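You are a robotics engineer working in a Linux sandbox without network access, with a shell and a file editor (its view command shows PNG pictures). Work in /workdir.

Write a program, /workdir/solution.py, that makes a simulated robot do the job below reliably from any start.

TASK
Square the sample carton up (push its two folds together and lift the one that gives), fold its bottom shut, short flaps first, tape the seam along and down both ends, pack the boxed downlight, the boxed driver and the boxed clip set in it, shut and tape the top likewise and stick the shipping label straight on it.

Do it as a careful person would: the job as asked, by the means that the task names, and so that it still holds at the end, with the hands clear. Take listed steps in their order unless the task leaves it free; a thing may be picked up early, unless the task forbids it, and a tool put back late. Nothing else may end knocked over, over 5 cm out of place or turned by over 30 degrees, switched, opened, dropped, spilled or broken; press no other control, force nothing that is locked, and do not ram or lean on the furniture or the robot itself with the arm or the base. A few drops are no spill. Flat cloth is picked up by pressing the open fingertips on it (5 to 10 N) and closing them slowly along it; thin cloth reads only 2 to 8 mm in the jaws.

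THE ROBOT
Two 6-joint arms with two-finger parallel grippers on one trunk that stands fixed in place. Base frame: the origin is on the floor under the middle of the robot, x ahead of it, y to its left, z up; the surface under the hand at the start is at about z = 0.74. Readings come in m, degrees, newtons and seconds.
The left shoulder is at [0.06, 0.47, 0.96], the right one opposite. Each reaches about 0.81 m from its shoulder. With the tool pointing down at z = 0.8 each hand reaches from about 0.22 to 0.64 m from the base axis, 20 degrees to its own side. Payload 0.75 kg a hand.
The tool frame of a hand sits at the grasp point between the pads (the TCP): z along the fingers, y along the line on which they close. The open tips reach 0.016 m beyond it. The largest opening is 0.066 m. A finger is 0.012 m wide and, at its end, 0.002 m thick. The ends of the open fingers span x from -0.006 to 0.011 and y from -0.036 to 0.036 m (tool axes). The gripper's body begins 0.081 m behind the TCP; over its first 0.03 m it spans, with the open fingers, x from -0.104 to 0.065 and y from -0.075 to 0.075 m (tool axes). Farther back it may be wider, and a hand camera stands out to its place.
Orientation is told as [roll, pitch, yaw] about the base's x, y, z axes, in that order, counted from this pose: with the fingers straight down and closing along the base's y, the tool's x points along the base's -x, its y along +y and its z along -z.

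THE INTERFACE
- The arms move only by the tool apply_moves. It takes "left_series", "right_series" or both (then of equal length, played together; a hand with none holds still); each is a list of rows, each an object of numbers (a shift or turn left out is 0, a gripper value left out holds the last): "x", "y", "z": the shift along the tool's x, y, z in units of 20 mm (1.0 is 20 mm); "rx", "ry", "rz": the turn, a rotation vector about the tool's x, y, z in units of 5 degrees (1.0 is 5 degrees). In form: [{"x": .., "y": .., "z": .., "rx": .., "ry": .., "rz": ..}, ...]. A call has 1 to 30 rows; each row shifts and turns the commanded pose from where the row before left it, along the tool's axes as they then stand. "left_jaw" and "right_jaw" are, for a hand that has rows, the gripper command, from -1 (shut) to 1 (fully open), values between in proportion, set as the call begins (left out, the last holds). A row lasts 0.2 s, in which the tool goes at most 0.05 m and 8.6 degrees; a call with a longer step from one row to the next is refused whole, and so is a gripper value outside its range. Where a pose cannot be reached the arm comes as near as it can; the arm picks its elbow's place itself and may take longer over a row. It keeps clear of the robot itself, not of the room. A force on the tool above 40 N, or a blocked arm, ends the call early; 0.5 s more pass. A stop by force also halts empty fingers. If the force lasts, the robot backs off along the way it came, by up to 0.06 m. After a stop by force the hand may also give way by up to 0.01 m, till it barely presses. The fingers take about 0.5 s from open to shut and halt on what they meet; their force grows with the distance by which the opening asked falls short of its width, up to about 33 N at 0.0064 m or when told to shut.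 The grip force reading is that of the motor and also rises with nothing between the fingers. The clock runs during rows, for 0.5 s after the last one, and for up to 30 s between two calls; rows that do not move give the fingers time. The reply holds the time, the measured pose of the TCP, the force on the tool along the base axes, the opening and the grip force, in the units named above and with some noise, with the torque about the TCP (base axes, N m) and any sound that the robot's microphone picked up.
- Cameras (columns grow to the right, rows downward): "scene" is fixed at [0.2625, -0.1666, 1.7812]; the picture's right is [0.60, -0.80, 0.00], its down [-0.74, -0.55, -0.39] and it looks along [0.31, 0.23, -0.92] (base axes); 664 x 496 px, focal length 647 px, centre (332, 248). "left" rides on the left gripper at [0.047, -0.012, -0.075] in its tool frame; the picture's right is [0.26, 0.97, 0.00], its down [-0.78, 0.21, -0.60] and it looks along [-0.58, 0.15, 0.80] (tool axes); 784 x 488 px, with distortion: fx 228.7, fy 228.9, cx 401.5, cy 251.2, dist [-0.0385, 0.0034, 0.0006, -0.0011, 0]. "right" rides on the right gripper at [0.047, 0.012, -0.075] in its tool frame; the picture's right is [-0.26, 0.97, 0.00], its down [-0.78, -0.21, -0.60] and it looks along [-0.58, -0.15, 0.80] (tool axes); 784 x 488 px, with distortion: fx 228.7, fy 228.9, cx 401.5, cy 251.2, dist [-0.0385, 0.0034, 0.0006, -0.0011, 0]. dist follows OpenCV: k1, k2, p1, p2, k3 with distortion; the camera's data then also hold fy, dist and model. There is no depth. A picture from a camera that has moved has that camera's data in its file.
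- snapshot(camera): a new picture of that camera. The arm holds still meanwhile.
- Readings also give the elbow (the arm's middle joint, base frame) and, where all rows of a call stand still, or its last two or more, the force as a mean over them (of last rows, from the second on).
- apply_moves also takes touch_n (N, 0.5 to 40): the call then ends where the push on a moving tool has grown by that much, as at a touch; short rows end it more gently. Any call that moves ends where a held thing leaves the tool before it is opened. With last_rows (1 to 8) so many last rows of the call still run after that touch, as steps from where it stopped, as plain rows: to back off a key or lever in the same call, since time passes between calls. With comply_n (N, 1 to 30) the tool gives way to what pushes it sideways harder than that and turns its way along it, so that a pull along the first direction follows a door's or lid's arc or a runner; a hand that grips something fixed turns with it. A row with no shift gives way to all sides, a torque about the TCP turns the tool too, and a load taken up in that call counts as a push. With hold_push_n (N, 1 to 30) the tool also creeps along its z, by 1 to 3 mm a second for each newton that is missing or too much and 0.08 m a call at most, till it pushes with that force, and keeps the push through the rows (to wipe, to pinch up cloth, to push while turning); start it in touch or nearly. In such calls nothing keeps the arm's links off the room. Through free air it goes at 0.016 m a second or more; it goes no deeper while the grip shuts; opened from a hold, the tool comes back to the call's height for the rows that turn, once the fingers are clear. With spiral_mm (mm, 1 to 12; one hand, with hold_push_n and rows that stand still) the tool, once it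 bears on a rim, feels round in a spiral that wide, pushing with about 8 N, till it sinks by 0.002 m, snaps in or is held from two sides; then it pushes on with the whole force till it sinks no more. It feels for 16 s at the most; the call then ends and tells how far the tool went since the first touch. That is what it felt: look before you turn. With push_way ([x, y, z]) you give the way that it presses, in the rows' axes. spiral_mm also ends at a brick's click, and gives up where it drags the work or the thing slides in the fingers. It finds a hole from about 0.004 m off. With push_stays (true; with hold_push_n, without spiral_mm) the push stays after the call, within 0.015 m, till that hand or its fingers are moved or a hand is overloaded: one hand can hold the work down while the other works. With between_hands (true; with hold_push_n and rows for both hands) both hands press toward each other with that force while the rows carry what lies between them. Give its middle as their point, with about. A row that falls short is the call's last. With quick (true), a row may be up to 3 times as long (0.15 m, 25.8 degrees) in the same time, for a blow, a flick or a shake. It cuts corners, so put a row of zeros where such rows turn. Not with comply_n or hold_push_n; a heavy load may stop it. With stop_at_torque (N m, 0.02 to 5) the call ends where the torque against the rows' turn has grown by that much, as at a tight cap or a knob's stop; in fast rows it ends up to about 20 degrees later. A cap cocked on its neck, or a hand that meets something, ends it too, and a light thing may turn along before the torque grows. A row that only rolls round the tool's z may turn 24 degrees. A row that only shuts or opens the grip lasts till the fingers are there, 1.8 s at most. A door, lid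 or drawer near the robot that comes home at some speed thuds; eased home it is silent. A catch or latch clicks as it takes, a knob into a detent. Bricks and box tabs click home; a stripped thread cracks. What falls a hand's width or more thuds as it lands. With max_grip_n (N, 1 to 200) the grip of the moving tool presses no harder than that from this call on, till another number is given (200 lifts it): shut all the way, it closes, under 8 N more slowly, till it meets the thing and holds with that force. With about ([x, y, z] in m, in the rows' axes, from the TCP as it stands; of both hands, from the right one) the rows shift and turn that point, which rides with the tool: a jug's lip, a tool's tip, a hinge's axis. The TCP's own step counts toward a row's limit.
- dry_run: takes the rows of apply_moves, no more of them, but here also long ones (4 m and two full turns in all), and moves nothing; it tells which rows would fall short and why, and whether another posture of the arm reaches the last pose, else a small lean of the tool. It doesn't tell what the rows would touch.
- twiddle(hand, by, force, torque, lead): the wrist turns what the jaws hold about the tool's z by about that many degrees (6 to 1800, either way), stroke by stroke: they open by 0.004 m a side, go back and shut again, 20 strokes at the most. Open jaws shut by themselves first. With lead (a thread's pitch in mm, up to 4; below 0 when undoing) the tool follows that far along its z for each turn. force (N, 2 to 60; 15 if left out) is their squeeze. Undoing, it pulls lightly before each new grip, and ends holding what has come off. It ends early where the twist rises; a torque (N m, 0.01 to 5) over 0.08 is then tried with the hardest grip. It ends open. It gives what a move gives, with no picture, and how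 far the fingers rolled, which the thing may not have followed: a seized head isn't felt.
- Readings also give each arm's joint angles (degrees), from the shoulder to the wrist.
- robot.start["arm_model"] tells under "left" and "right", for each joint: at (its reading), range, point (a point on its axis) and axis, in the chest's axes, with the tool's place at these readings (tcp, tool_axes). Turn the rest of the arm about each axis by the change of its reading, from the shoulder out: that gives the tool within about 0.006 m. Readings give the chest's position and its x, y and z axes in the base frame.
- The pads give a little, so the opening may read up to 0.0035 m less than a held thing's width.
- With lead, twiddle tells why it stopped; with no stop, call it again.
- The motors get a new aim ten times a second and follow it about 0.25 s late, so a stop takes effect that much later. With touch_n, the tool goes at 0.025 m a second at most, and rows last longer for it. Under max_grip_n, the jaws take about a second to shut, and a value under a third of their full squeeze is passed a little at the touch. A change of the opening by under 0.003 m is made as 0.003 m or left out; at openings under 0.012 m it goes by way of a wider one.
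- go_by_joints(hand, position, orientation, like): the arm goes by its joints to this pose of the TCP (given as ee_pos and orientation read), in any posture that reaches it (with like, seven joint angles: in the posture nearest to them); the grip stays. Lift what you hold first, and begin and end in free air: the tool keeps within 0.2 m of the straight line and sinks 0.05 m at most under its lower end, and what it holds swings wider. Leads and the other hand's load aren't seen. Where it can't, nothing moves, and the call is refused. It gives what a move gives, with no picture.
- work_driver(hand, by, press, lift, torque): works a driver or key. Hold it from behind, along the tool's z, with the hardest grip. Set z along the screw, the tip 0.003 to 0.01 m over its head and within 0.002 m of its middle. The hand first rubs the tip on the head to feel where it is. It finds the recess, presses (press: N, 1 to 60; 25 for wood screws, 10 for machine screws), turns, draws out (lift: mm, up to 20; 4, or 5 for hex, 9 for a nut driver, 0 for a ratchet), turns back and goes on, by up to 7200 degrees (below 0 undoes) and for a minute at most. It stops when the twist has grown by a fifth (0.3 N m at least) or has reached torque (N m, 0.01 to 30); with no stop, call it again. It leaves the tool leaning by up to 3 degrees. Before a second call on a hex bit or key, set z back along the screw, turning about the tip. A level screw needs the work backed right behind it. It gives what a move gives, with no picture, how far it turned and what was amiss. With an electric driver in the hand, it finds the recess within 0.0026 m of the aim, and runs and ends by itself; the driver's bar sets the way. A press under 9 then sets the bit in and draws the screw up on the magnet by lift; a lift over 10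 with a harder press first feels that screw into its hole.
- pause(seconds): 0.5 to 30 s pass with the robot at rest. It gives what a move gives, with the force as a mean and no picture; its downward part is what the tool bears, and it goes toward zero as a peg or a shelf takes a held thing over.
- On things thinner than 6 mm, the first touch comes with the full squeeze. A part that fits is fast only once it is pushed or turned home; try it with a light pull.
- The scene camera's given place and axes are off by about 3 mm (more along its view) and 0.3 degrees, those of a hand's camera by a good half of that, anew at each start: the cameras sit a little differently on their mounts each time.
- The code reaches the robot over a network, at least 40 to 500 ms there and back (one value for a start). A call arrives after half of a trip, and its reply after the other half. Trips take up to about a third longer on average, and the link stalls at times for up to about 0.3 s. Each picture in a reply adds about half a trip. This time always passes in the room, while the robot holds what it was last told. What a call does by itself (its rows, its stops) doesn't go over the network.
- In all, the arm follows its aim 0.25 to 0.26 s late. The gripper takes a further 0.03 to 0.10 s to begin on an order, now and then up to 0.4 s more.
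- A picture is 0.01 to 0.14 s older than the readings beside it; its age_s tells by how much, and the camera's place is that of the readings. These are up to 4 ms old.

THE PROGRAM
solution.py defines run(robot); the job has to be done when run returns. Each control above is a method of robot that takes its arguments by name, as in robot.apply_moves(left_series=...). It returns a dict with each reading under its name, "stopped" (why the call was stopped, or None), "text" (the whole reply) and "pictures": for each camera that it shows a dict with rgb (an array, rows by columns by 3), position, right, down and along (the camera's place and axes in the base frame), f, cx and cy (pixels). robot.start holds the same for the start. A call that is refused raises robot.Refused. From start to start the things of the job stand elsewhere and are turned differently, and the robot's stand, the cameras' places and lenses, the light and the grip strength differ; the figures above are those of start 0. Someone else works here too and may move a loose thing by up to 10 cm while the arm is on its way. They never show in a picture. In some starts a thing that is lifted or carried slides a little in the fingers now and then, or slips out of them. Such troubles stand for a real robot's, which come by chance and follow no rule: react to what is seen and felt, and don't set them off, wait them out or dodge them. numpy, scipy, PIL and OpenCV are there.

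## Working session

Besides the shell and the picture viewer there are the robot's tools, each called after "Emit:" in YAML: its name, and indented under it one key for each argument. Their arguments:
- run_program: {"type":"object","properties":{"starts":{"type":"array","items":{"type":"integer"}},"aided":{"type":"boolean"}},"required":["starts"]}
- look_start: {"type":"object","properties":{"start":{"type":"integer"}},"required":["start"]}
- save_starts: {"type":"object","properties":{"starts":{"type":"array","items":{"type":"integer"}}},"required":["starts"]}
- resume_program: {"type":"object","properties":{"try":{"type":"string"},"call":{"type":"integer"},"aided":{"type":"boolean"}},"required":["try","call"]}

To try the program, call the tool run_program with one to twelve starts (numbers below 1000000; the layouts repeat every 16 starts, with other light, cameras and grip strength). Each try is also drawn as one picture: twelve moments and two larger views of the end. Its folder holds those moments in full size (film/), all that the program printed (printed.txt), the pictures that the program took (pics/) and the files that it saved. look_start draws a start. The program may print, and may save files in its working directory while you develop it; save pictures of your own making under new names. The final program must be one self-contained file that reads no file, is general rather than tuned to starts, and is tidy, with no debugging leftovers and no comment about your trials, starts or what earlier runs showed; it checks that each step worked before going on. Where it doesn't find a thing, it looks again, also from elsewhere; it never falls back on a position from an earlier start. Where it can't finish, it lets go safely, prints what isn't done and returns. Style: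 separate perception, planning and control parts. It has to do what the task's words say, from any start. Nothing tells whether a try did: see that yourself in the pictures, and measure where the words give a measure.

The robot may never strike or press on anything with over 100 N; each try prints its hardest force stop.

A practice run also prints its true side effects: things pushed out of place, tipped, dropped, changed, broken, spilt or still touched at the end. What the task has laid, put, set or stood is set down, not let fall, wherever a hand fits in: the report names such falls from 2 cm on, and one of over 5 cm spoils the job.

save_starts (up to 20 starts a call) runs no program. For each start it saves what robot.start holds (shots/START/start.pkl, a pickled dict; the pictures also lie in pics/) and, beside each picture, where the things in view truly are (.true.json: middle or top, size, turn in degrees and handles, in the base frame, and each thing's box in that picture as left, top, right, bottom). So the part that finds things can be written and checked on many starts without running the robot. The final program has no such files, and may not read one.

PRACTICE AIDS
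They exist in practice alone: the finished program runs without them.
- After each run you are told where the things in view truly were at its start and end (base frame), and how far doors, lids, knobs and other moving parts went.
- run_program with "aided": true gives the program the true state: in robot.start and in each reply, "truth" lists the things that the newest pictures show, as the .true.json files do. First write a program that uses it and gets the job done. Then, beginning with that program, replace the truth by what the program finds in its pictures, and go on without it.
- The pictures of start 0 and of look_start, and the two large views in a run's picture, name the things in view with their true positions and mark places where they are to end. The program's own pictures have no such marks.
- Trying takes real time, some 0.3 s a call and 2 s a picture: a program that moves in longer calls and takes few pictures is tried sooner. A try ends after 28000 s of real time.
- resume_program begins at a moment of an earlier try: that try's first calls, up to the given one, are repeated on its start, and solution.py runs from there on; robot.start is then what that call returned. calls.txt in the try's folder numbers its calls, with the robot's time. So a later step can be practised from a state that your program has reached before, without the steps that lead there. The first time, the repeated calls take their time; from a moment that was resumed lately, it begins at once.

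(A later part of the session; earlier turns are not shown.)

```bash
cd /workdir; cat dev/src/30_perception.py
```

```text
# ======================================================================================
# Perception: pictures, colours and outlines
# ======================================================================================

@dataclass(frozen=True)
class Colour:
    """A colour as log(R/G) and log(G/B), counted from the table's, which cancels light and cast."""
    chroma: tuple
    stray: float
    strongest: float = 3.5
    dimmest: float = 0.28
    on_dark: bool = False
    stickers: bool = False


CARD = Colour((0.16, 0.19), 0.06)
WHITE = Colour((-0.033, -0.072), 0.045, strongest=2.8, dimmest=0.45)
PAPER = Colour((-0.045, -0.10), 0.05, strongest=2.0, dimmest=0.8, on_dark=True)
BLUE = Colour((-0.42, -0.5), 0.14, dimmest=0.15, stickers=True)
YELLOW = Colour((0.12, 1.05), 0.17, stickers=True)
RED = Colour((0.7, -0.03), 0.13, dimmest=0.2)
HUB = replace(RED, on_dark=True)
GLOSSY_RED = Colour((0.26, -0.03), 0.07, strongest=9.0, dimmest=0.22, on_dark=True)
TAPE = Colour((0.36, 0.46), 0.1, dimmest=0.2)

# The top view of the table, on which pictures are laid out.
CELL = 0.004
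PLAN_X, PLAN_Y = np.arange(0.12, 0.88, CELL), np.arange(-0.66, 0.58, CELL)
GRID = np.dstack(np.meshgrid(PLAN_X, PLAN_Y, indexing="ij"))


class View:
    """One picture, with its colours, the place of its camera, and each arm's joints and opening."""

    def __init__(self, camera, picture, arms):
        self.camera, self.arms = camera, arms
        axes = Rotation.from_matrix(np.column_stack([picture[k] for k in ("right", "down", "along")])).as_matrix()
        self.given = self.frame = Frame(picture["position"], axes)
        self.focal = np.array([picture["f"], picture.get("fy", picture["f"])])
        self.centre = np.array([picture["cx"], picture["cy"]]) - 0.5
        self.distortion = np.array(picture.get("dist", [0.0] * 5), float)
        soft = cv2.GaussianBlur(np.asarray(picture["rgb"], np.float32)[..., :3], (0, 0), 0.7) + 4
        self.light, self.chroma = soft.mean(2), -np.diff(np.log(soft), axis=2)
        self.tint, self.level, self.bias = np.zeros(2), 160.0, 0.0
        self.clear = np.ones(self.light.shape, np.uint8)
        self.rgb = np.asarray(picture["rgb"])[..., :3]  #dev

    def project(self, points, frame=None):
        p = (frame or self.frame).local(np.atleast_2d(points))
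        x, y = (p[:, :2] / np.maximum(p[:, 2:], 0.4 * np.linalg.norm(p, axis=1)[:, None])).T
        k1, k2, p1, p2, k3 = self.distortion
        r = x * x + y * y
        s = 1 + r * (k1 + r * (k2 + r * k3))
        bent = [x * s + 2 * p1 * x * y + p2 * (r + 2 * x * x), y * s + p1 * (r + 2 * y * y) + 2 * p2 * x * y]
        return np.column_stack(bent) * self.focal + self.centre

    def sees(self, points, border=3):
        p, at = self.frame.local(np.atleast_2d(points)), self.project(points)
        inside = (at > border) & (at < np.array(self.light.shape[::-1]) - 1 - border)
        return (p[:, 2] > 0.42 * np.linalg.norm(p, axis=1)) & inside.all(1)

    def hide(self, solids):
        """Marks the pixels that these solids cover as telling nothing."""
        self.clear[:] = 1
        for part in solids.blocks():
            skin = Solids([part]).skin(0.03)
            ahead = self.frame.local(skin)[:, 2] > 0.003
            if ahead.sum() >= 3:
                cv2.fillConvexPoly(self.clear, cv2.convexHull(self.project(skin[ahead]).astype(np.int32)), 0)

    def shows(self, point):
        return bool(self.sees(point)[0] and self.clear[tuple(self.project(point)[0, ::-1].astype(int))])

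    def plan(self, image, height):
        """The image laid out on the table's top view at a height; zero where it shows nothing."""
        points = np.insert(GRID, 2, height, axis=2).reshape(-1, 3)
        at = np.where(self.sees(points)[:, None], self.project(points), -9).astype(np.float32)
        return cv2.remap(image.astype(np.float32), at.reshape(len(PLAN_X), -1, 2), None, cv2.INTER_LINEAR)

    def guess_tint(self):
        """The table's colour, found as the one that stands beside the carton's in the picture."""
        light, chroma = self.plan(self.light, TABLE), self.plan(self.chroma, TABLE)
        chroma = chroma[light > 70]
        bins = np.arange(-0.205, 0.6, 0.01)
        counts = cv2.GaussianBlur(np.histogram2d(*chroma.T, bins=[bins, bins])[0], (0, 0), 1.5)
        da, db = (round(c / 0.01) for c in CARD.chroma)
        both = counts[:-da, :-db] * counts[da:, db:]
        tint = bins[list(np.unravel_index(both.argmax(), both.shape))] + 0.005
        card = chroma[(np.abs(chroma - tint - CARD.chroma) < 0.05).all(1)]
        return np.median(card, 0) - CARD.chroma if len(card) > 300 else np.full(2, np.nan)

    def set_tint(self, tint):
        self.tint = tint
        table = self.light[self.bare_table()]
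        if len(table) > 2000:
            self.level = float(np.percentile(table, 60))

    def bare_table(self):
        return (np.abs(self.chroma - self.tint) < [0.045, 0.055]).all(2) & (self.light > 75)

    def layer(self, colour):
        """For each pixel, how much it has of the colour, and how sure that is: the robot is dark."""
        a, b = np.moveaxis(self.chroma - self.tint.astype(np.float32), 2, 0)
        ca, cb = colour.chroma
        size = math.hypot(ca, cb)
        along, across = (ca * a + cb * b) / size ** 2, (cb * a - ca * b) / size
        light = self.light / self.level
        share = (np.clip(along, 0, 1) * np.clip(2 - np.abs(across) / colour.stray / (0.7 + 0.3 * np.abs(along)), 0, 1)
                 * np.clip(2 * (colour.strongest - along) + 1, 0, 1) * np.clip((light - colour.dimmest) / 0.1 + 1, 0, 1))
        if colour.stickers:
            around = cv2.morphologyEx((share > 0.6).astype(np.uint8), cv2.MORPH_CLOSE, np.ones((3, 3), np.uint8))
            outlines = cv2.findContours(around, cv2.RETR_EXTERNAL, cv2.CHAIN_APPROX_SIMPLE)[0]
            around = cv2.drawContours(around, [cv2.convexHull(outline) for outline in outlines], -1, 1, -1)
            share = np.maximum(share, cv2.erode(around, np.ones((3, 3), np.uint8)))
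        sure = np.maximum(np.clip((light - max(colour.dimmest, 0.42)) / 0.1 + 0.5, 0, 1), share > 0.8)
        return share, self.clear * (np.ones_like(sure) if colour.on_dark else sure)


class Edges:
    """Where a colour really ends in a view, near samples of the outline that some solids would have."""
    FLANK = 4

    def __init__(self, view, layer, solids, reach, screen=None):
        eye, focal = view.frame.origin, view.focal[0]
        which, local, outward = solids.outline(eye, 6 / focal, 1.5 / focal)
        rays = solids.points(which, local) - eye
        keep = view.sees(eye + rays)
        if screen is not None:
            keep &= screen.hits(eye, rays) > 0.995
        which, local, outward, rays = which[keep], local[keep], outward[keep], rays[keep]
        at = view.project(eye + rays)
        normal = (view.project(eye + rays + 1e-4 * np.cross(outward, rays)) - at)[:, ::-1] * [1, -1]
        normal *= np.sign(((view.project(eye + rays + 1e-4 * outward) - at) * normal).sum(1))[:, None]
        normal /= np.linalg.norm(normal, axis=1)[:, None] + 1e-12
        found, good, plain = self.scan(layer, at, normal, reach)
        self.view, self.expected = view, int((plain | good).sum())
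        self.which, self.local, self.normal = which[good], local[good], normal[good]
        self.found = (at + found[:, None] * normal)[good]

    def scan(self, layer, at, normal, reach):
        """Along each normal: how far out the step lies, whether it is one, and whether one could show."""
        w = self.FLANK
        steps = np.arange(-reach - w, reach + w + 1)
        line = (at[:, None] + steps[None, :, None] * normal[:, None])[..., ::-1].transpose(2, 0, 1)
        share, sure = (map_coordinates(image, line, order=1) for image in layer)
        total = np.cumsum(np.pad((2 * share - 1) * sure, ((0, 0), (1, 0))), 1)
        mid = np.arange(w, len(steps) - w)
        score = (total[:, mid] - total[:, mid - w] - total[:, mid + w + 1] + total[:, mid + 1]) / (2 * w)
        best = np.argmax(score - 0.15 * np.abs(steps[mid]) / reach, 1)
        rows, window = np.arange(len(best))[:, None], mid[best][:, None] + np.arange(-w, w + 1)
        step = share[rows, window]
        high, low = step[:, :2].mean(1)[:, None], step[:, -2:].mean(1)[:, None]
        width = np.clip((step[:, 1:-1] - low) / np.maximum(high - low, 0.1), -0.2, 1.2).sum(1)
        good = (score[rows[:, 0], best] > 0.5) & (sure[rows, window].min(1) > 0.3)
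        return steps[mid[best]] - w + 0.5 + width, good, sure[:, reach:reach + 2 * w + 1].min(1) > 0.5

    def misses(self, solids, frame=None):
        """By how many pixels the outline of the solids lies outside the edges found."""
        at = self.view.project(solids.points(self.which, self.local), frame)
        return ((at - self.found) * self.normal).sum(1) - self.view.bias


def robust_fit(misses, numbers, prior, spread, noise):
    """The numbers near the prior that make most misses small, and how uncertain each of them stays."""
    for _ in range(2):
        miss = misses(numbers)
        slope = np.column_stack([(misses(numbers + 1e-3 * step) - miss) / 1e-3 for step in np.diag(spread)])
        change = np.zeros(len(numbers))
        for widen in (4, 3, 2, 1.5, 1, 1, 1):
            weight = 0.3 / ((widen * noise) ** 2 + (miss + slope @ change) ** 2)
            normal = slope.T @ (weight[:, None] * slope) + np.eye(len(numbers))
            change = np.linalg.solve(normal, (prior - numbers) / spread - slope.T @ (weight * miss))
        numbers = numbers + change * spread
    return numbers, np.sqrt(np.diag(np.linalg.inv(normal))) * spread


@dataclass
class Fit:
    """A fitted shape: its numbers, their uncertainty, and how much of its outline the pictures bear out."""
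    numbers: np.ndarray
    doubt: np.ndarray
    matched: int
    expected: int

    @property
    def share(self):
        return self.matched / max(self.expected, 1)

    @property
    def merit(self):
        return self.matched - 0.5 * (self.expected - self.matched)


def fit_outline(views, colours, shape, prior, spread, reaches=(12, 6, 4), screen=None):
    """Fits the numbers from which shape() makes solids, one set for each colour, to the views."""
    prior, spread = np.array(prior, float), np.array(spread, float)
    layers = [(view, k, view.layer(colour)) for view in views for k, colour in enumerate(colours)]
    numbers = prior

    def misses(values):
        parts = shape(values)
        return np.concatenate([found.misses(parts[k]) for k, found in edges])

    for reach in reaches:
        solids = shape(numbers)
        screens = [[part for part in solids + [screen] if part is not None and part is not own] for own in solids]
        edges = [(k, Edges(view, layer, solids[k], reach, sum(screens[k][1:], screens[k][0]) if screens[k] else None))
                 for view, k, layer in layers]
        numbers, doubt = robust_fit(misses, numbers, prior, spread, max(0.5, reach / 8))
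    matched = int((np.abs(misses(numbers)) < 0.45 * reaches[-1]).sum())
    return Fit(numbers, doubt, matched, sum(found.expected for _, found in edges))


def shadow(solids, eye, height, middle, radius=None):
    """What the solids cover on the top view at a height, seen from the eye, in cells round the middle."""
    corners = np.array(list(itertools.product((-1, 1), repeat=3)))
    cells = []
    for centre, axes, half in solids.blocks():
        rays = centre + (corners * half) @ axes.T - eye
        spots = eye + rays * ((height - eye[2]) / np.minimum(rays[:, 2:], -0.03))
        cells.append(np.clip((spots - middle)[:, 1::-1] / CELL, -90, 90))
    radius = radius or int(np.abs(cells).max()) + 8
    image = np.zeros((2 * radius + 1, 2 * radius + 1), np.uint8)
    for spots in cells:
        cv2.fillConvexPoly(image, cv2.convexHull(np.rint((spots + radius) * 8).astype(np.int32)), 1, shift=3)
    return image


def peaks(scores, yaws, count):
    """The x, y and yaw of the highest scores on the top view, well apart from each other."""
    places = []
    while len(places) < count and scores.max() > 0:
        k, i, j = np.unravel_index(scores.argmax(), scores.shape)
        places.append(np.array([PLAN_X[i], PLAN_Y[j], yaws[k]]))
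        scores[:, np.hypot(*(GRID - places[-1][:2]).T).T < 0.05] = 0
    return places


def cover_score(plan, solids, eye, height, middle):
    """For each cell: how well the solids, moved there from the middle, cover what the plan holds."""
    inside = shadow(solids, eye, height, middle)
    rim = cv2.dilate(inside, np.ones((7, 7), np.uint8)) - inside
    core = cv2.erode(inside, np.ones((9, 9), np.uint8))
    return cv2.filter2D(plan, -1, (inside - 0.7 * core - rim).astype(np.float32), borderType=cv2.BORDER_CONSTANT)


def evidence(view, colour, height):
    share, sure = view.layer(colour)
    return view.plan((2 * share - 1) * sure, height)


def search_table(views, colours, shape, height, yaws, count):
    """The likeliest places of a low thing, from a top view in which the steepest looks count most."""
    steep = [(1 + ((GRID - view.frame.origin[:2]) ** 2).sum(2) / (view.frame.origin[2] - height) ** 2) ** -3
             * view.plan(view.clear, height) for view in views]
    plans = [(sum(weight * evidence(view, colour, height) for view, weight in zip(views, steep))
              / (sum(steep) + 0.05)).astype(np.float32) for colour in colours]
    scores = [sum(cover_score(plan, solids, 100 * Z, height, ZERO) for plan, solids in zip(plans, shape([0, 0, yaw])))
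              for yaw in yaws]
    return peaks(np.array(scores), yaws, count)


def search_near(views, colours, shape, height, yaws, near, within, count=1):
    """The likeliest places of a thing near a given one, from its outline as each camera would see it."""
    middle = np.r_[near[:2], height]
    plans = [(view.frame.origin, k, evidence(view, colour, height)) for view in views for k, colour in enumerate(colours)]
    scores = []
    for yaw in yaws:
        parts = shape([*near[:2], yaw])
        scores.append(sum(cover_score(plan, parts[k], eye, height, middle) for eye, k, plan in plans))
    scores = np.array(scores)
    scores[:, np.hypot(*(GRID - near[:2]).T).T > within] = 0
    return peaks(scores, yaws, count)


# ======================================================================================
# Perception: where the hands and the cameras truly are
# ======================================================================================

class Calibration:
    """Each arm's joint offsets, foot and camera mount, the scene camera's error, and the cameras' colours."""
    ARM_SPREAD = [2, 0.6, 0.6, 3, 2, 4] + [0.003] * 3 + [0.0016] * 3 + [0.18] * 3
    SCENE_SPREAD = [0.004] * 3 + [0.3] * 3
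    SPREAD = np.array(ARM_SPREAD * 2 + SCENE_SPREAD + [0.5] * 3)
    CAMERAS = HANDS + ("scene",)

    def __init__(self, numbers=None):
        self.numbers = np.zeros(len(self.SPREAD)) if numbers is None else numbers
        self.tints = {}

    def of_arm(self, hand):
        """Joint offsets, shift of the foot, error of the camera's mount."""
        first = HANDS.index(hand) * len(self.ARM_SPREAD)
        return np.split(self.numbers[first:first + len(self.ARM_SPREAD)], [6, 9])

    def true_tcp(self, hand, joints):
        offsets, foot, _ = self.of_arm(hand)
        return Posture(hand, joints + offsets).tcp.shifted(foot)

    def camera_frame(self, view):
        if view.camera == "scene":
            return view.given.nudged(self.numbers[-9:-3])
        joints = view.arms[view.camera][0]
        mount = Posture(view.camera, joints).tcp.inverse() @ view.given
        return self.true_tcp(view.camera, joints) @ mount.nudged(self.of_arm(view.camera)[2])

    def edge_bias(self, view):
        return self.numbers[-3:][self.CAMERAS.index(view.camera)]

    def correct(self, view):
        view.frame, view.bias = self.camera_frame(view), self.edge_bias(view)
        left, right = (arm_solids(hand, joints + self.of_arm(hand)[0], opening).placed(Frame(self.of_arm(hand)[1]))
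                       for hand, (joints, opening) in view.arms.items())
        view.hide(left + right)
        view.set_tint(self.tints[view.camera] if view.camera in self.tints else view.guess_tint())
        return view

    def learn_tints(self, views):
        for camera in {view.camera for view in views}:
            self.tints[camera] = np.nanmedian([view.guess_tint() for view in views if view.camera == camera], 0)


def aim_camera(view, solids):
    """Moves a view's camera till the solids of card fit its picture; gives the edges that it then finds."""
    layer, start, change = view.layer(CARD), view.frame, np.zeros(6)
    for reach in (40, 25, 12, 6, 4):
        view.frame = start.nudged(change)
        edges = Edges(view, layer, solids, reach)
        change, _ = robust_fit(lambda c: edges.misses(solids, start.nudged(c)), change, np.zeros(6),
                               np.array([0.01] * 3 + [3.0] * 3), max(0.5, reach / 8))
    return edges


def calibrate(calibration, views, place):
    """Fits the calibration and the flat carton's x, y and yaw together, to views of that carton.

    Gives the carton's place and, for each view, the share of the outline that then fits.
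    """
    def misses(values):
        trial, solids = Calibration(values[3:]), flat_carton(*values[:3]).solids()
        return np.concatenate([found.misses(solids, trial.camera_frame(found.view)) + found.view.bias
                               - trial.edge_bias(found.view) for found in edges])

    calibration.learn_tints(views)
    prior, spread = np.r_[place, np.zeros(len(Calibration.SPREAD))], np.r_[0.02, 0.02, 3.0, Calibration.SPREAD]
    numbers = np.r_[place, calibration.numbers]
    edges = [aim_camera(calibration.correct(view), flat_carton(*place).solids()) for view in views]
    for noise, reach in ((3.0, 8), (0.8, 4), (0.4, 4)):
        numbers, _ = robust_fit(misses, numbers, prior, spread, noise)
        calibration.numbers, solids = numbers[3:], flat_carton(*numbers[:3]).solids()
        edges = [Edges(calibration.correct(view), view.layer(CARD), solids, reach) for view in views]
    return numbers[:3], [(np.abs(found.misses(solids)) < 1.5).sum() / max(found.expected, 30) for found in edges]


# ======================================================================================
# Perception: the things
# ======================================================================================

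BOX_COLOURS = {"downlight": WHITE, "driver": BLUE, "clip set": YELLOW}
GUN_COLOURS = [RED, HUB, HUB, TAPE]


def nearest_views(views, point, count=7):
    return sorted((view for view in views if view.sees(point)[0]),
                  key=lambda view: norm(view.frame.origin - point) + 1.0 * (not view.shows(point)))[:count]


def fit_place(views, colours, shape, height, place):
    """The fit of x, y and yaw from a rough place, or None where the pictures do not bear it out."""
    views = nearest_views(views, np.r_[place[:2], height])
    fit = views and fit_outline(views, colours, shape, place, [0.012, 0.012, 6])
    return fit if fit and fit.share > 0.65 and fit.matched >= 15 and fit.doubt[:2].max() < 0.003 else None


def locate(views, colours, shapes, height, yaws, near=None):
    """Finds a thing on the table, near a place or anywhere. It may lie in several ways, each with its shape.

    Gives the number of the way and the thing's x, y and yaw, or None.
    """
    def guesses(shape):
        for spot in search_table(views, colours, shape, height, yaws, 5) if near is None else [near]:
            yield spot
            close = nearest_views(views, np.r_[spot[:2], height], 3)
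            yield from close and search_near(close, colours, shape, height, yaws, spot, 0.06 if near is None else 0.14)

    found = []
    for way, shape in enumerate(shapes):
        for guess in guesses(shape):
            fit = fit_place(views, colours, shape, height, guess)
            if fit:
                DEV.fit = fit if not found or fit.share > max(found)[0] else DEV.fit  #dev
                found.append((fit.share, way, tuple(fit.numbers)))
                if fit.share > 0.85:
                    return way, fit.numbers
    return (max(found)[1], np.array(max(found)[2])) if found else None


def find_flat_carton(views, near=None):
    """The flat carton's x, y and yaw, or None."""
    found = locate(views, [CARD], [lambda v: [flat_carton(*v).solids()]], TABLE, np.arange(30, 151, 4), near)
    return found and found[1]


def find_box(views, name, near=None, floor=TABLE):
    """The named box where it lies, on a broad or on a narrow side, or None."""
    length, wide, high = BOX_SIZES[name]
    sizes = [(length, wide, high), (length, high, wide)]
    shapes = [lambda v, size=size: [lying_box(size, *v, floor).solids()] for size in sizes]
    found = locate(views, [BOX_COLOURS[name]], shapes, floor + 0.8 * high, np.arange(0, 180, 9), near)
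    return found and lying_box(sizes[found[0]], *found[1], floor)


def gun_parts(frame):
    return [part.placed(frame) for part in [GUN_HANDLE, *GUN_HUBS, GUN_ROLL]]


def find_gun(views, near=None):
    """The frame of the tape gun where it lies on the table, on either side, or None."""
    shapes = [lambda v, over=over: gun_parts(lying_gun(*v, over)) for over in (False, True)]
    found = locate(views, GUN_COLOURS, shapes, TABLE + 0.045, np.arange(-180, 180, 8), near)
    return found and lying_gun(*found[1], found[0])


def find_label(views):
    """The frame of the label on its feeder, or None. It is the white patch with the dark feeder round it."""
    height, yaws = TABLE + FEEDER_HEIGHT, np.arange(-60, 61, 6)
    paper = sum(view.plan(view.layer(PAPER)[0] * view.clear, height) for view in views)
    dark = sum(view.plan((view.light < 0.55 * view.level) * view.clear, height) for view in views)
    scores = []
    for yaw in yaws:
        white, feeder = (shadow(part.placed(standing(0, 0, height, yaw)), 100 * Z, height, ZERO, 32).astype(np.float32)
                         for part in (LABEL, FEEDER))
        scores.append(cv2.filter2D(paper, -1, white) * cv2.filter2D(dark, -1, feeder * (1 - white)))
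    for place in peaks(np.array(scores), yaws, 5):
        fit = fit_place(views, [PAPER], lambda v: [LABEL.placed(standing(*v[:2], height, v[2]))], height, place)
        DEV.fit = fit  #dev
        if fit:
            return standing(*fit.numbers[:2], height, fit.numbers[2])
    return None


def find_table(views):
    """The table's front edge (x), its left edge (y), and a frame at the foot of the leaflet that stands on it."""
    votes = np.zeros(GRID.shape[:2])
    for view in views:
        table = view.bare_table() | (view.layer(CARD)[0] > 0.6)
        votes += view.plan(np.where(table, 1.0, -0.5 * (view.light > 0.5 * view.level) - 0.02) * view.clear, TABLE)
    table = cv2.medianBlur((votes > 0).astype(np.uint8), 5) > 0
    front = PLAN_X[np.argmax(table[:, np.abs(PLAN_Y) < 0.35].mean(1) > 0.5)]
    left = PLAN_Y[::-1][np.argmax(table[np.abs(PLAN_X - 0.48) < 0.18].mean(0)[::-1] > 0.4)]
    yaws, scores = np.arange(-20, 21, 1.5), []
    for yaw in yaws:
        before, behind = (shadow(Solids([block([x, -LEAFLET_HALF, 0], [x + 0.012, LEAFLET_HALF, 0])]).placed(
            standing(0, 0, TABLE, yaw)), 100 * Z, TABLE, ZERO, 56).astype(np.float32) for x in (-0.014, 0.002))
        scores.append(cv2.filter2D(table.astype(np.float32), -1, before / before.sum() - behind / behind.sum()))
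    x, y, yaw = peaks(np.array(scores) * (GRID[..., 0] > 0.5), yaws, 1)[0]
    return front, left, standing(x, y, TABLE, yaw)


def fit_carton(views, make, numbers, spread, height, screen=None, within=0.05):
    """Fits a carton that make() builds from numbers, of which the first three are x, y and yaw."""
    def shape(values):
        return [make(*values).solids()]

    numbers = np.array(numbers, float)
    places = search_near(views, [CARD], lambda place: shape(np.r_[place, numbers[3:]]), height,
                         numbers[2] + np.arange(-20, 21, 4), numbers, within)
    fits = [fit_outline(views, [CARD], shape, np.r_[place, numbers[3:]], [0.012, 0.012, 6] + list(spread),
                        (14, 8, 5, 4), screen) for place in [numbers[:3]] + places]
    return max(fits, key=lambda fit: fit.merit)


def fit_held_gun(view, gun, grip):
    """How the gun hangs in the jaws, which let it turn about the grip and slide a little; or None."""
    def frame(numbers):
        return gun @ Frame(grip) @ Frame().nudged(numbers) @ Frame(-grip)

    view.clear[:] = 1
    fits = [fit_outline([view], [GLOSSY_RED, HUB, HUB, TAPE], lambda numbers: gun_parts(frame(numbers)),
                        [0, 0, 0, 0, droop, 0], [0.005, 0.0007, 0.005, 0.7, 6, 4], (30, 16, 8, 7)) for droop in (0, -9, 9)]
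    fit = max(fits, key=lambda fit: fit.merit)
    DEV.fit = fit  #dev
    return frame(fit.numbers) if fit.share > 0.45 else None
```

```bash
cd /workdir; cat dev/src/50_control.py dev/src/60_job.py
```

```text
# ======================================================================================
# Control
# ======================================================================================

class Arm:
    """One arm: where it truly is, where it is meant to be, and the command that gets it there.

    The joints are springs with friction. A command therefore lies beyond the aim by what they give
    under the arm's weight, the load and the force to exert, plus a trim learnt in free air.
    """
    STIFFNESS = np.array([88.0, 250.0, 245.0, 58.0, 100.0, 35.0])
    STICTION = np.array([0.23, 0.49, 0.43, 0.11, 0.09, 0.22])
    SAG_AT_WRIST = np.array([0.0, 1.45, 1.25, 0.0, 0.0, 0.0])
    SAG_AT_TCP = np.array([0.0, 0.65, 0.8, 2.4, 1.6, 0.0])

    def __init__(self, hand, calibration, reply):
        self.hand, self.calibration = hand, calibration
        self.tool, self.weight, self.weight_centre = FINGERTIP, 0.0, ZERO
        self.trim, self.heading = np.zeros(6), np.zeros(6)
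        self.note(reply)
        self.give_up_aim()

    def note(self, reply):
        """Takes in the readings. The pose is read more finely than the joints, and so refines them."""
        axes = Rotation.from_euler("xyz", reply[self.hand + "_orientation"], degrees=True).as_matrix() @ DOWN
        self.reading = Frame(reply[self.hand + "_ee_pos"], axes)
        joints = np.delete(reply[self.hand + "_joint angles"], 2)
        posture = Posture(self.hand, joints)
        miss = posture.tcp.offset_to(self.reading)
        scale = np.array([1e4] * 3 + [math.degrees(20)] * 3)
        slope = posture.jacobian(posture.tcp.origin) * scale[:, None] * math.radians(1)
        miss = np.r_[miss[:3], np.radians(miss[3:])] * scale
        self.joints = joints + np.linalg.solve(slope.T @ slope + np.eye(6) / 0.05 ** 2, slope.T @ miss)
        self.opening = reply[self.hand + "_opening"]
        self.force = np.array(reply[self.hand + "_wrist_force"])
        self.torque = np.array(reply[self.hand + "_ft_torque"])

    def give_up_aim(self):
        self.command, self.planned, self.push, self.twist = self.reading, self.joints, ZERO, ZERO

    @property
    def tcp(self):
        return self.calibration.true_tcp(self.hand, self.joints)

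    @property
    def pose(self):
        return self.tcp @ self.tool

    @property
    def aim(self):
        return (self.calibration.true_tcp(self.hand, self.planned) @ self.tool).pushing(self.push, self.twist)

    def course(self, frames, start=None, margin=1.0):
        """The joint readings at which the tool stands in each of some closely spaced frames."""
        offsets, foot, _ = self.calibration.of_arm(self.hand)
        tcps = [(frame @ self.tool.inverse()).shifted(-foot) for frame in frames]
        start = self.planned if start is None else start
        return [joints - offsets for joints in trace(self.hand, start + offsets, tcps, margin)]

    def can_follow(self, frames, margin=4.0):
        try:
            self.course(densify([[self.aim] + list(frames)], 0.03)[0], margin=margin)
        except OutOfReach:
            return False
        return True

    def posture_for(self, frames, flipped=False):
        """The joint readings at the first frame from which the arm follows the rest with most to spare."""
        offsets, foot, _ = self.calibration.of_arm(self.hand)
        dense, options = densify([list(frames)], 0.03)[0], []
        for joints in joint_solutions(self.hand, (frames[0] @ self.tool.inverse()).shifted(-foot))[flipped:]:
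            try:
                course = self.course(frames[:1] + dense, joints - offsets)
            except OutOfReach as trouble:
                DEV.log("   posture", joints.round(), trouble)  #dev
                continue
            options.append((min(map(joint_margin, course)), course[0]))
        if not options:
            raise OutOfReach(f"no posture of the {self.hand} arm suits the path from {np.round(frames[0].origin, 2)}")
        return max(options, key=lambda option: option[0])[1]

    def springs(self, joints, push, twist):
        """By how much the joints give under the load and while the tool exerts a force and a torque."""
        posture = Posture(self.hand, joints + self.calibration.of_arm(self.hand)[0])
        torque = posture.jacobian((posture.tcp @ self.tool).origin).T @ np.r_[push, twist]
        torque += self.weight * posture.jacobian(posture.tcp.at(self.weight_centre))[2]
        return (np.degrees(torque / self.STIFFNESS) + self.SAG_AT_WRIST * posture.jacobian(posture.wrist)[2]
                + self.SAG_AT_TCP * posture.jacobian(posture.tcp.origin)[2])

    def lead(self, joints, push=ZERO, twist=ZERO):
        """Makes these joints the aim, and gives the joints to command for it."""
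        sprung = joints + self.springs(joints, push, twist)
        step = sprung - self.planned - self.springs(self.planned, self.push, self.twist)
        self.heading = np.where(np.abs(step) > 0.02, np.sign(step), self.heading)
        self.planned, self.push, self.twist = joints, push, twist
        led = sprung + self.STICTION * self.heading + self.trim
        self.led = np.clip(led, *JOINT_RANGES.T)  #dev
        return np.clip(led, *JOINT_RANGES.T)

    def correct(self):
        """Trims away what the arm now misses its aim by. For free air only."""
        miss = self.planned - self.joints
        self.trim = np.clip(self.trim + 0.9 * miss, -2.0, 2.0)
        self.heading = np.where(np.abs(miss) > 0.03, np.sign(miss), self.heading)

    def row(self, command):
        change = Frame().offset_to(self.command.inverse() @ command)
        self.command = command
        return dict(zip(("x", "y", "z", "rx", "ry", "rz"), map(float, change / ([0.02] * 3 + [5.0] * 3))))


class Rig:
    """Both arms and the cameras. All moves are given as true frames of the hands' tools."""
    ROW_TIME, MOST_ROWS = 0.2, 30

    def __init__(self, robot):
        self.robot, self.calibration = robot, Calibration()
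        self.arms = {hand: Arm(hand, self.calibration, robot.start) for hand in HANDS}
        self.left, self.right = self.arms.values()
        self.heard, self.at_rest = [], True

    def call(self, name, **arguments):
        try:
            reply = getattr(self.robot, name)(**arguments)
        except self.robot.Refused as refusal:
            raise OutOfReach(str(refusal)) from refusal
        for arm in self.arms.values():
            arm.note(reply)
        self.at_rest = name == "pause"
        if reply.get("heard"):
            self.heard.append(str(reply["heard"]))
        return reply

    def look(self, camera):
        if not self.at_rest:
            self.wait(0.9)
        picture = self.robot.snapshot(camera=camera)["pictures"][camera]
        view = View(camera, picture, {hand: (arm.joints, arm.opening) for hand, arm in self.arms.items()})
        DEV.saw(self, view)  #dev
        return self.calibration.correct(view)

    def wait(self, seconds):
        while seconds > 0:
            self.call("pause", seconds=min(seconds, 30))
            seconds -= 30

    def move(self, speed=0.15, settle=False, jaws=None, **paths):
        """Takes each named hand's tool through its frames, the hands in step. Jaws are given as openings."""
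        arms = [self.arms[hand] for hand in paths]
        dense = densify([[arm.aim] + list(paths[arm.hand]) for arm in arms], speed * self.ROW_TIME)
        courses = [arm.course(frames) for arm, frames in zip(arms, dense)]
        commands = [[arm.command] + [Posture(arm.hand, arm.lead(joints, frame.push, frame.twist)).tcp
                                     for joints, frame in zip(course, frames)]
                    for arm, course, frames in zip(arms, courses, dense)]
        commands = [rest + rest[-1:] * (3 if settle else 1) for rest in densify(commands, 0.048, 8.2)]
        for first in range(0, len(commands[0]), self.MOST_ROWS):
            series = {arm.hand + "_series": [arm.row(command) for command in rest[first:first + self.MOST_ROWS]]
                      for arm, rest in zip(arms, commands)}
            series.update({hand + "_jaw": 2 * opening / WIDEST - 1 for hand, opening in (jaws or {}).items()})
            self.check(self.call("apply_moves", **series), arms)
        DEV.moved(self, arms, settle)  #dev
        if settle:
            self.settle(*paths)

    def check(self, reply, arms):
        if reply["stopped"]:
            for arm in arms:
                arm.give_up_aim()
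            raise Trouble(f"a move was stopped: {reply['stopped']}")

    def settle(self, *hands):
        """Brings hands that stand in free air onto their aims."""
        for _ in range(3):
            misses = {hand: self.arms[hand].pose.offset_to(self.arms[hand].aim) for hand in hands}
            off = [self.arms[hand] for hand, miss in misses.items() if norm(miss[:3]) > 0.001 or norm(miss[3:]) > 1]
            if not off:
                break
            for arm in off:
                arm.correct()
            self.move(**{arm.hand: [arm.aim] * 3 for arm in off})

    def press(self, way, **aims):
        """Brings tools up against surfaces with their aims' forces; gives how much farther that way each one lay."""
        farther = dict.fromkeys(aims, 0.0)
        for _ in range(2):
            self.move(**{hand: [aim.shifted(farther[hand] * way)] * 2 for hand, aim in aims.items()}, speed=0.02)
            farther = {hand: (self.arms[hand].pose.origin - aim.origin) @ way for hand, aim in aims.items()}
        return farther

    def swing(self, hand, joints):
        """Takes an arm to these joint readings by its joints, which may bend the wrist the other way."""
        arm = self.arms[hand]
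        arm.trim = np.zeros(6)
        led = arm.lead(np.array(joints, float))
        command = Posture(hand, led).tcp
        orientation = Rotation.from_matrix(command.axes @ DOWN).as_euler("xyz", degrees=True)
        try:
            reply = self.call("go_by_joints", hand=hand, position=command.origin.tolist(),
                              orientation=orientation.tolist(), like=np.insert(led, 2, 0.0).tolist())
        except OutOfReach:
            arm.planned = arm.joints
            raise
        arm.command = command
        self.check(reply, [arm])

    def grip(self, hand, opening, most=None):
        """Sets the jaws and waits for them; gives the opening that they come to."""
        arguments = {hand + "_series": [{}] * (4 if most is None else 7), hand + "_jaw": 2 * opening / WIDEST - 1}
        if most is not None:
            arguments["max_grip_n"] = most
        self.call("apply_moves", **arguments)
        return self.arms[hand].opening


# ======================================================================================
# The job
# ======================================================================================

def columns(pairs):
    """Pairs of frames as the paths of the two hands."""
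    return dict(zip(HANDS, map(list, zip(*pairs))))


def placed(frame, pairs):
    return columns([(frame @ left, frame @ right) for left, right in pairs])


class Job:
    """The steps of the job, and what is known of the things."""

    def __init__(self, robot):
        self.rig = Rig(robot)
        self.left, self.right = self.rig.left, self.rig.right
        self.carton = self.scene = self.work = None

    def steps(self):
        return [self.learn_arms, self.make_room, self.square_up, self.stand_up, self.shut_bottom]

    # ---- getting about

    def park(self, *hands):
        """Takes the hands up and out to their own sides."""
        for hand in hands:
            arm = self.rig.arms[hand]
            home = self.rig.calibration.true_tcp(hand, PARKED) @ arm.tool
            raised = arm.aim.pushing().shifted(Z * max(0.0, 1.06 - arm.aim.origin[2]))
            aside = raised.shifted((home.origin - raised.origin) * [0.5, 0.7, 0])
            paths = ([raised, home], [home]) if arm.planned[4] > 0 else ([raised, aside], [aside], [raised])
            for path in paths:
                if arm.can_follow(path):
                    self.rig.move(**{hand: path}, speed=0.24)
                    break
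            self.rig.swing(hand, PARKED)

    def approach(self, hand, path, opening=None):
        """Takes a hand to the first frame of a path, high in free air, in a posture that suits all of it."""
        arm, jaws = self.rig.arms[hand], None if opening is None else {hand: opening}
        top = max(arm.aim.origin[2], path[0].origin[2])
        way = [frame.pushing().shifted(Z * (top - frame.origin[2])) for frame in (arm.aim, path[0])]
        if not arm.can_follow(way + path):
            self.park(hand)
            way = [path[0]]
            if not arm.can_follow(path):
                self.rig.swing(hand, arm.posture_for(path))
        self.rig.move(**{hand: way + path[:1]}, speed=0.24, jaws=jaws)

    # ---- looking

    def see_flat_carton(self):
        place = find_flat_carton([self.rig.look("scene")], np.r_[self.carton.frame.origin[:2], self.carton.frame.yaw])
        if place is None:
            raise Trouble("the flat carton is not to be seen")
        self.carton = flat_carton(*place)
        DEV.carton(self, "flat")  #dev
        return place

    def see_carton(self, make, guesses, spread, cameras=("scene",)):
        """Looks for the carton near where it may be, and takes the best fit as its state."""
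        views = [self.rig.look(camera) for camera in cameras]
        fit = max((fit_carton(views, make, numbers, spread, make(*numbers).frame.origin[2], self.scene.obstacles())
                   for numbers in guesses), key=lambda fit: fit.merit)
        self.carton = make(*fit.numbers)
        DEV.carton(self, "seen %d/%d doubt %s" % (fit.matched, fit.expected, fit.doubt[:4] * [1000, 1000, 1, 1]))  #dev

    def see_lying_carton(self, corners):
        ground = self.carton.ground
        self.see_carton(lying_carton, [[*ground.origin[:2], ground.yaw + 90, corner] for corner in corners], [12])

    def see_upright_carton(self, expected, cameras=("scene",), flaps=8.0):
        def make(x, y, yaw, corner, *upper):
            return upright_carton(x, y, yaw, corner, upper, expected.lower[0] > 45)

        numbers = [*expected.frame.origin[:2], expected.frame.yaw % 360, expected.corner, *expected.upper]
        self.see_carton(make, [numbers], [3] + [flaps] * 4, cameras)

    def see_box(self, name, cameras=("scene", "left")):
        known = self.scene.boxes[name]
        box = find_box([self.rig.look(camera) for camera in cameras], name,
                       np.r_[known.frame.origin[:2], known.frame.yaw], known.floor)
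        if box is None:
            raise Trouble(f"the {name} is not to be seen")
        box.frame = box.frame.turned(turn(Z, 180 * (box.frame.axes[:, 0] @ known.frame.axes[:, 0] < 0)))
        self.scene.boxes[name] = box
        DEV.things("est %s %.0f" % ((box.frame.origin * 1000).round(), box.frame.yaw), name)  #dev
        return box

    def see_held_gun(self):
        """Looks how the gun hangs in the hand, and makes its roller the tool."""
        arm = self.right
        view = self.rig.look("right")
        gun = fit_held_gun(view, arm.pose @ Frame(-ROLLER), GUN_GRIP.origin)
        if gun is None:
            raise Trouble("the tape gun is not to be seen in the hand")
        arm.tool = arm.tcp.inverse() @ gun @ Frame(ROLLER)
        DEV.log("   in hand", Frame().offset_to(GUN_GRIP @ arm.tool @ Frame(GUN_GRIP.origin - ROLLER).shifted(0) ) * [1e3, 1e3, 1e3, 1, 1, 1] - np.r_[GUN_GRIP.origin * 1e3, 0, 0, 0], DEV.fit.matched, DEV.fit.expected)  #dev

    # ---- the steps

    def learn_arms(self):
        """Finds out where the hands truly are from many views of the flat carton, and finds the things."""
        rig = self.rig
        for hand in HANDS:
            rig.swing(hand, PARKED)
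        views = [rig.look("scene")]
        place = find_flat_carton(views)
        for hand in HANDS:
            for pose in calibration_tour(hand, np.r_[place[:2], TABLE]):
                if rig.arms[hand].can_follow([pose]):
                    rig.move(**{hand: [pose]}, speed=0.24, jaws={hand: WIDEST})
                    views.append(rig.look(hand))
            self.park(hand)
        place, shares = calibrate(rig.calibration, views, place)
        DEV.log("cal", place * [1000, 1000, 1], "%.2f" % min(shares), *[rig.calibration.of_arm(h)[0] for h in HANDS])  #dev
        self.carton = flat_carton(*place)
        DEV.carton(self, "flat")  #dev
        self.scene = Scene(*find_table(views), find_label(views), find_gun(views),
                           {name: find_box(views, name) for name in BOX_SIZES})
        DEV.log("table", self.scene.front, self.scene.left, self.scene.leaflet.origin * 1000)  #dev

    def make_room(self):
        """Sets the boxes aside and slides the flat carton to where both arms can open it."""
        self.work = choose_work_place(self.scene)
        start, goal = np.r_[self.carton.frame.origin[:2], self.carton.frame.yaw], choose_flat_place(self.scene, self.work)
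        zone = work_zone(self.scene, [start, (start + goal) / 2, goal])
        astray = [name for name, box in self.scene.boxes.items()
                  if zone.distance(box.solids().skin()).min() < 0 or not is_handy(box, self.scene.obstacles(but=name))]
        while astray:
            moved = next((name for name in astray if self.set_aside(name, zone)), None)
            if moved:
                astray.remove(moved)
            elif not any(self.hand_over(name) or self.draw_in(name) for name in astray):
                raise Trouble(f"the {astray[0]} cannot be set aside")
        self.park("left")
        start = self.see_flat_carton()
        if norm((start - goal) / [0.012, 0.015, 5]) > 1:
            self.slide_flat_carton(start, goal)

    def set_aside(self, name, zone):
        """Sets a box outside the zone with the left hand, if that can be done."""
        obstacles = self.scene.obstacles(but=name)
        plan = plan_transfer("left", self.scene.boxes[name], storage_places(self.scene, name, zone), obstacles)
        if plan:
            self.transfer("left", name, *plan)
        return plan is not None

    def hand_over(self, name):
        """Has the right hand lay a box on the flat carton for the left one, if that can be done."""
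        box, (x, y, _) = self.scene.boxes[name], self.carton.ground.at([-0.02, 0.0, 0.0])
        spots = [lying_box(box.size, x, y, box.frame.yaw + turned, TABLE + 0.011) for turned in (0, 30, -30, 60, -60)]
        plan = plan_transfer("right", box, spots, self.scene.obstacles(but=name)) if box.floor < TABLE + 0.005 else None
        if plan:
            self.park("left")
            self.transfer("right", name, *plan)
            self.park("right")
        return plan is not None

    def draw_in(self, name):
        """Draws a far box nearer with a fingertip on its top, if that can be done."""
        box = self.scene.boxes[name]
        plan = plan_drawing_in(box, self.scene.obstacles(but=name))
        if plan:
            tips, pull = plan
            self.approach("left", [hover_over(tips).pushing(), tips], WIDEST)
            self.rig.move(left=[tips.shifted(0.008 * Z).pushing()], settle=True)
            tips = tips.shifted(-Z * self.rig.press(-Z, left=tips)["left"])
            DEV.hands(self, "on " + name)  #dev
            self.rig.move(left=[tips.shifted(pull)], speed=0.03)
            DEV.hands(self, "drawn")  #dev
            self.rig.move(left=[hover_over(tips.shifted(pull)).pushing()])
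            self.scene.boxes[name] = Box(box.frame.shifted(pull), box.size)
            if norm(self.see_box(name).frame.origin - box.frame.origin) < 0.01:
                raise Trouble(f"the {name} does not come nearer")
        return plan is not None

    def transfer(self, hand, name, grip, spot):
        """Carries a box to a spot and sets it down."""
        self.pick_box(hand, name, grip)
        tips = spot.frame @ aligned(grip)
        self.rig.move(**{hand: [hover_over(tips), tips.shifted(0.012 * Z)]}, settle=True)
        self.rig.move(**{hand: [tips.shifted(0.001 * Z)]}, speed=0.04)
        self.rig.grip(hand, WIDEST)
        self.scene.boxes[name] = spot
        self.rig.move(**{hand: [hover_over(tips)]})
        self.see_box(name, ("scene", hand))

    def pick_box(self, hand, name, grip):
        rig = self.rig
        tips = self.scene.boxes[name].frame @ grip
        self.approach(hand, [hover_over(tips), tips], WIDEST)
        box = self.see_box(name, ("scene", hand))
        tips = box.frame @ grip
        rig.move(**{hand: [hover_over(tips), tips.shifted(-0.035 * tips.axes[:, 2])]}, settle=True)
        rig.move(**{hand: [tips]}, speed=0.06, settle=True)
        DEV.hands(self, "at " + name)  #dev
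        rig.grip(hand, 0.0)
        rig.move(**{hand: [hover_over(tips)]})
        DEV.hands(self, "has " + name)  #dev
        if abs(rig.arms[hand].opening - box.size[1]) > 0.006:
            raise Trouble(f"the {name} is not in the hand")

    def slide_flat_carton(self, start, goal):
        """Presses on the flat carton near its folds and slides it."""
        def pressing(place, up, force):
            frame = standing(*place[:2], TABLE + 0.012 + up, place[2] - 90)
            return [frame @ Frame(spot, turn(X, lean) @ DOWN, -force * Z)
                    for spot, lean in (([-0.045, 0.175, 0], -6), ([0.0, -0.11, 0], 0))]

        course = [pressing(place, 0, 8) for place in [start] + plan_slide(self.scene, start, goal)]
        above = [pressing(start, 0.08, 0), pressing(start, 0.01, 0)]
        for hand, path in columns(above + course).items():
            self.approach(hand, path, 0.0)
        self.rig.move(**columns(above[1:]), settle=True)
        lower = self.rig.press(-Z, **dict(zip(HANDS, course[0])))
        DEV.hands(self, "press %s" % lower)  #dev
        self.rig.move(**{hand: [tips.shifted(-lower[hand] * Z) for tips in path]
                         for hand, path in columns(course[1:]).items()}, speed=0.04)
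        DEV.hands(self, "slid")  #dev
        self.rig.move(**columns([pressing(goal, 0.005, 0), pressing(goal, 0.08, 0)]), speed=0.06)
        self.park(*HANDS)
        self.carton = flat_carton(*goal)
        self.see_flat_carton()

    def square_up(self):
        """Opens the flat carton, and bends it past square for a while so that it springs back to square."""
        for _ in range(5):
            if self.carton.corner > 82:
                return
            if self.carton.corner < 16:
                self.lift_fold()
            else:
                self.overbend()
            self.park(*HANDS)
            self.see_lying_carton((5, 30, 60, 90))
        raise Trouble("the carton does not stay square")

    def lift_fold(self):
        """Pushes the two folds together, lifts the one that gives, and lets it down to where it then rests."""
        rig = self.rig
        near, lift, lower = (placed(self.carton.ground, part) for part in plan_opening())
        for hand in HANDS:
            self.approach(hand, near[hand] + lift[hand], 0.0)
        rig.move(**{hand: near[hand][1:2] for hand in HANDS}, settle=True)
        rig.move(**{hand: near[hand][2:] for hand in HANDS}, speed=0.04, settle=True)
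        rig.move(**lift, speed=0.025)
        DEV.peek(self, "arc")  #dev
        rig.wait(15)
        rig.move(**lower, speed=0.06)

    def overbend(self):
        rig, ground = self.rig, self.carton.ground
        near, lift = (placed(ground, part) for part in plan_straddling(self.carton.corner))
        for hand, opening in zip(HANDS, (0.0, STRADDLE - 0.004)):
            self.approach(hand, near[hand] + lift[hand], opening)
        rig.move(**near, settle=True)
        rig.move(**lift, speed=0.035)
        DEV.peek(self, "square")  #dev
        ground = ground.shifted(ground.axes[:, 1] * ground.local(self.left.pose.origin - self.left.aim.origin + ground.origin)[1])
        tips = ground @ astride_fold(88, 0, (3.5, -14))
        ground = ground.shifted(-Z * (rig.press(-Z, right=tips)["right"] + 0.001))
        DEV.peek(self, "pressed")  #dev
        rig.move(left=[ground @ at_fold(0.2, 0.04, -43), ground @ at_fold(0.3, 0.28, -30)])
        DEV.peek(self, "free")  #dev
        there, back = ([ground @ frame for frame in part] for part in plan_overbend())
        rig.move(right=there, speed=0.03, jaws={"right": STRADDLE})
        DEV.peek(self, "over")  #dev
        rig.wait(45)
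        rig.move(right=back, speed=0.06, jaws={"right": STRADDLE + 0.004})

    def tumble(self, plan):
        rig, paths = self.rig, {hand: plan.paths(hand) for hand in HANDS}
        for hand, opening in zip(HANDS, (WIDEST, 0.0)):
            self.approach(hand, sum(paths[hand], []), opening)
        for stage, speed in enumerate((0.15, 0.02, 0.06, 0.06)):
            rig.move(**{hand: paths[hand][stage] for hand in HANDS}, speed=speed, settle=stage == 0)
            DEV.peek(self, "tumble %d" % stage)  #dev
        self.park(*HANDS)

    def stand_up(self):
        """Stands the carton on its top flaps."""
        self.tumble(plan_standing_up(self.carton, self.work))
        self.see_upright_carton(upright_carton(*self.work, 90))

    def shut_bottom(self):
        self.fold_short_flaps(156)
        self.see_upright_carton(replace(self.carton, upper=np.array([99.0, 99, 0, 0])))
        self.drag_carton(self.work, SEAM)
        self.fold_long_flaps()

    def fold_short_flaps(self, most):
        """Folds the short flaps well past shut and keeps them so for a while, that they stay down."""
        rig = self.rig
        near, fold, away = ({hand: [self.carton.frame @ tips for tips in plan_short_flap(hand, most)[k]]
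                             for hand in HANDS} for k in range(3))
        for hand in HANDS:
            self.approach(hand, near[hand] + fold[hand], 0.0)
        rig.move(**near, settle=True)
        rig.move(**fold, speed=0.04)
        DEV.peek(self, "shorts")  #dev
        rig.wait(50)
        rig.move(**away, speed=0.08)
        self.park(*HANDS)

    def drag_carton(self, place, yaw):
        """Pinches a long flap and draws the upright carton over the table."""
        rig, start = self.rig, self.carton.frame
        goal = standing(*place, start.origin[2], yaw)
        course = [start.blend(goal, share) @ flap_pinch() for share in np.linspace(0, 1, 9)]
        self.approach("right", [start @ flap_pinch(0.08)] + course, 0.04)
        rig.move(right=course[:1], speed=0.08, settle=True)
        rig.grip("right", 0.0)
        rig.move(right=course, speed=0.04)
        DEV.peek(self, "dragged")  #dev
        rig.grip("right", 0.04)
        rig.move(right=[goal @ flap_pinch(0.08)])
        self.park("right")
        self.see_upright_carton(replace(self.carton, frame=goal))

    def fold_long_flaps(self):
        """Folds both long flaps shut, and leaves the left hand holding them."""
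        rig, frame = self.rig, self.carton.frame
        near, fold = ({hand: [frame @ tips for tips in plan_long_flap(hand)[k]] for hand in HANDS} for k in range(2))
        for hand, opening in zip(HANDS, (WIDEST, 0.0)):
            self.approach(hand, near[hand] + fold[hand], opening)
        rig.move(**near, settle=True)
        for a, b in ((0, 3), (3, 5), (5, 7), (7, 9), (9, 10)):
            rig.move(**{hand: fold[hand][a:b] for hand in HANDS}, speed=0.03)
            DEV.peek(self, "longs")  #dev
        rig.press(-Z, left=frame @ holding_seam(13))
        rig.move(right=[self.right.aim.pushing().shifted(frame.axes @ [-0.03, 0.09, 0.09])])
        self.park("right")
        self.see_upright_carton(replace(self.carton, upper=np.full(4, 90.0)), flaps=2.0)
        DEV.hands(self, "held")  #dev

    def take_gun(self):
        rig, arm, gun = self.rig, self.right, self.scene.gun
        rig.swing("right", arm.posture_for([gun @ gun_grip(up) for up in (0.13, 0.0)], flipped=True))
        rig.grip("right", WIDEST)
        gun = find_gun([rig.look("scene"), rig.look("right")], np.r_[gun.origin[:2], gun.yaw])
        if gun is None:
            raise Trouble("the tape gun is not to be seen")
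        DEV.things("est %s %.0f" % ((gun.origin * 1000).round(), gun.yaw), "gun")  #dev
        self.scene.gun = gun
        rig.move(right=[gun @ gun_grip(up) for up in (0.13, 0.06)], settle=True)
        rig.move(right=[gun @ gun_grip()], speed=0.06, settle=True)
        rig.grip("right", 0.0)
        arm.tool = GUN_GRIP.inverse() @ Frame(ROLLER)
        arm.weight, arm.weight_centre = GUN_WEIGHT, GUN_GRIP.local(GUN_BALANCE)
        rig.move(right=plan_gun_lift(gun), speed=0.1)
        DEV.gun(self, "rolled")  #dev
        rig.move(right=[arm.aim.shifted(0.14 * Z)])


def run(robot):
    job = Job(robot)
    for step in job.steps():
        step()
```

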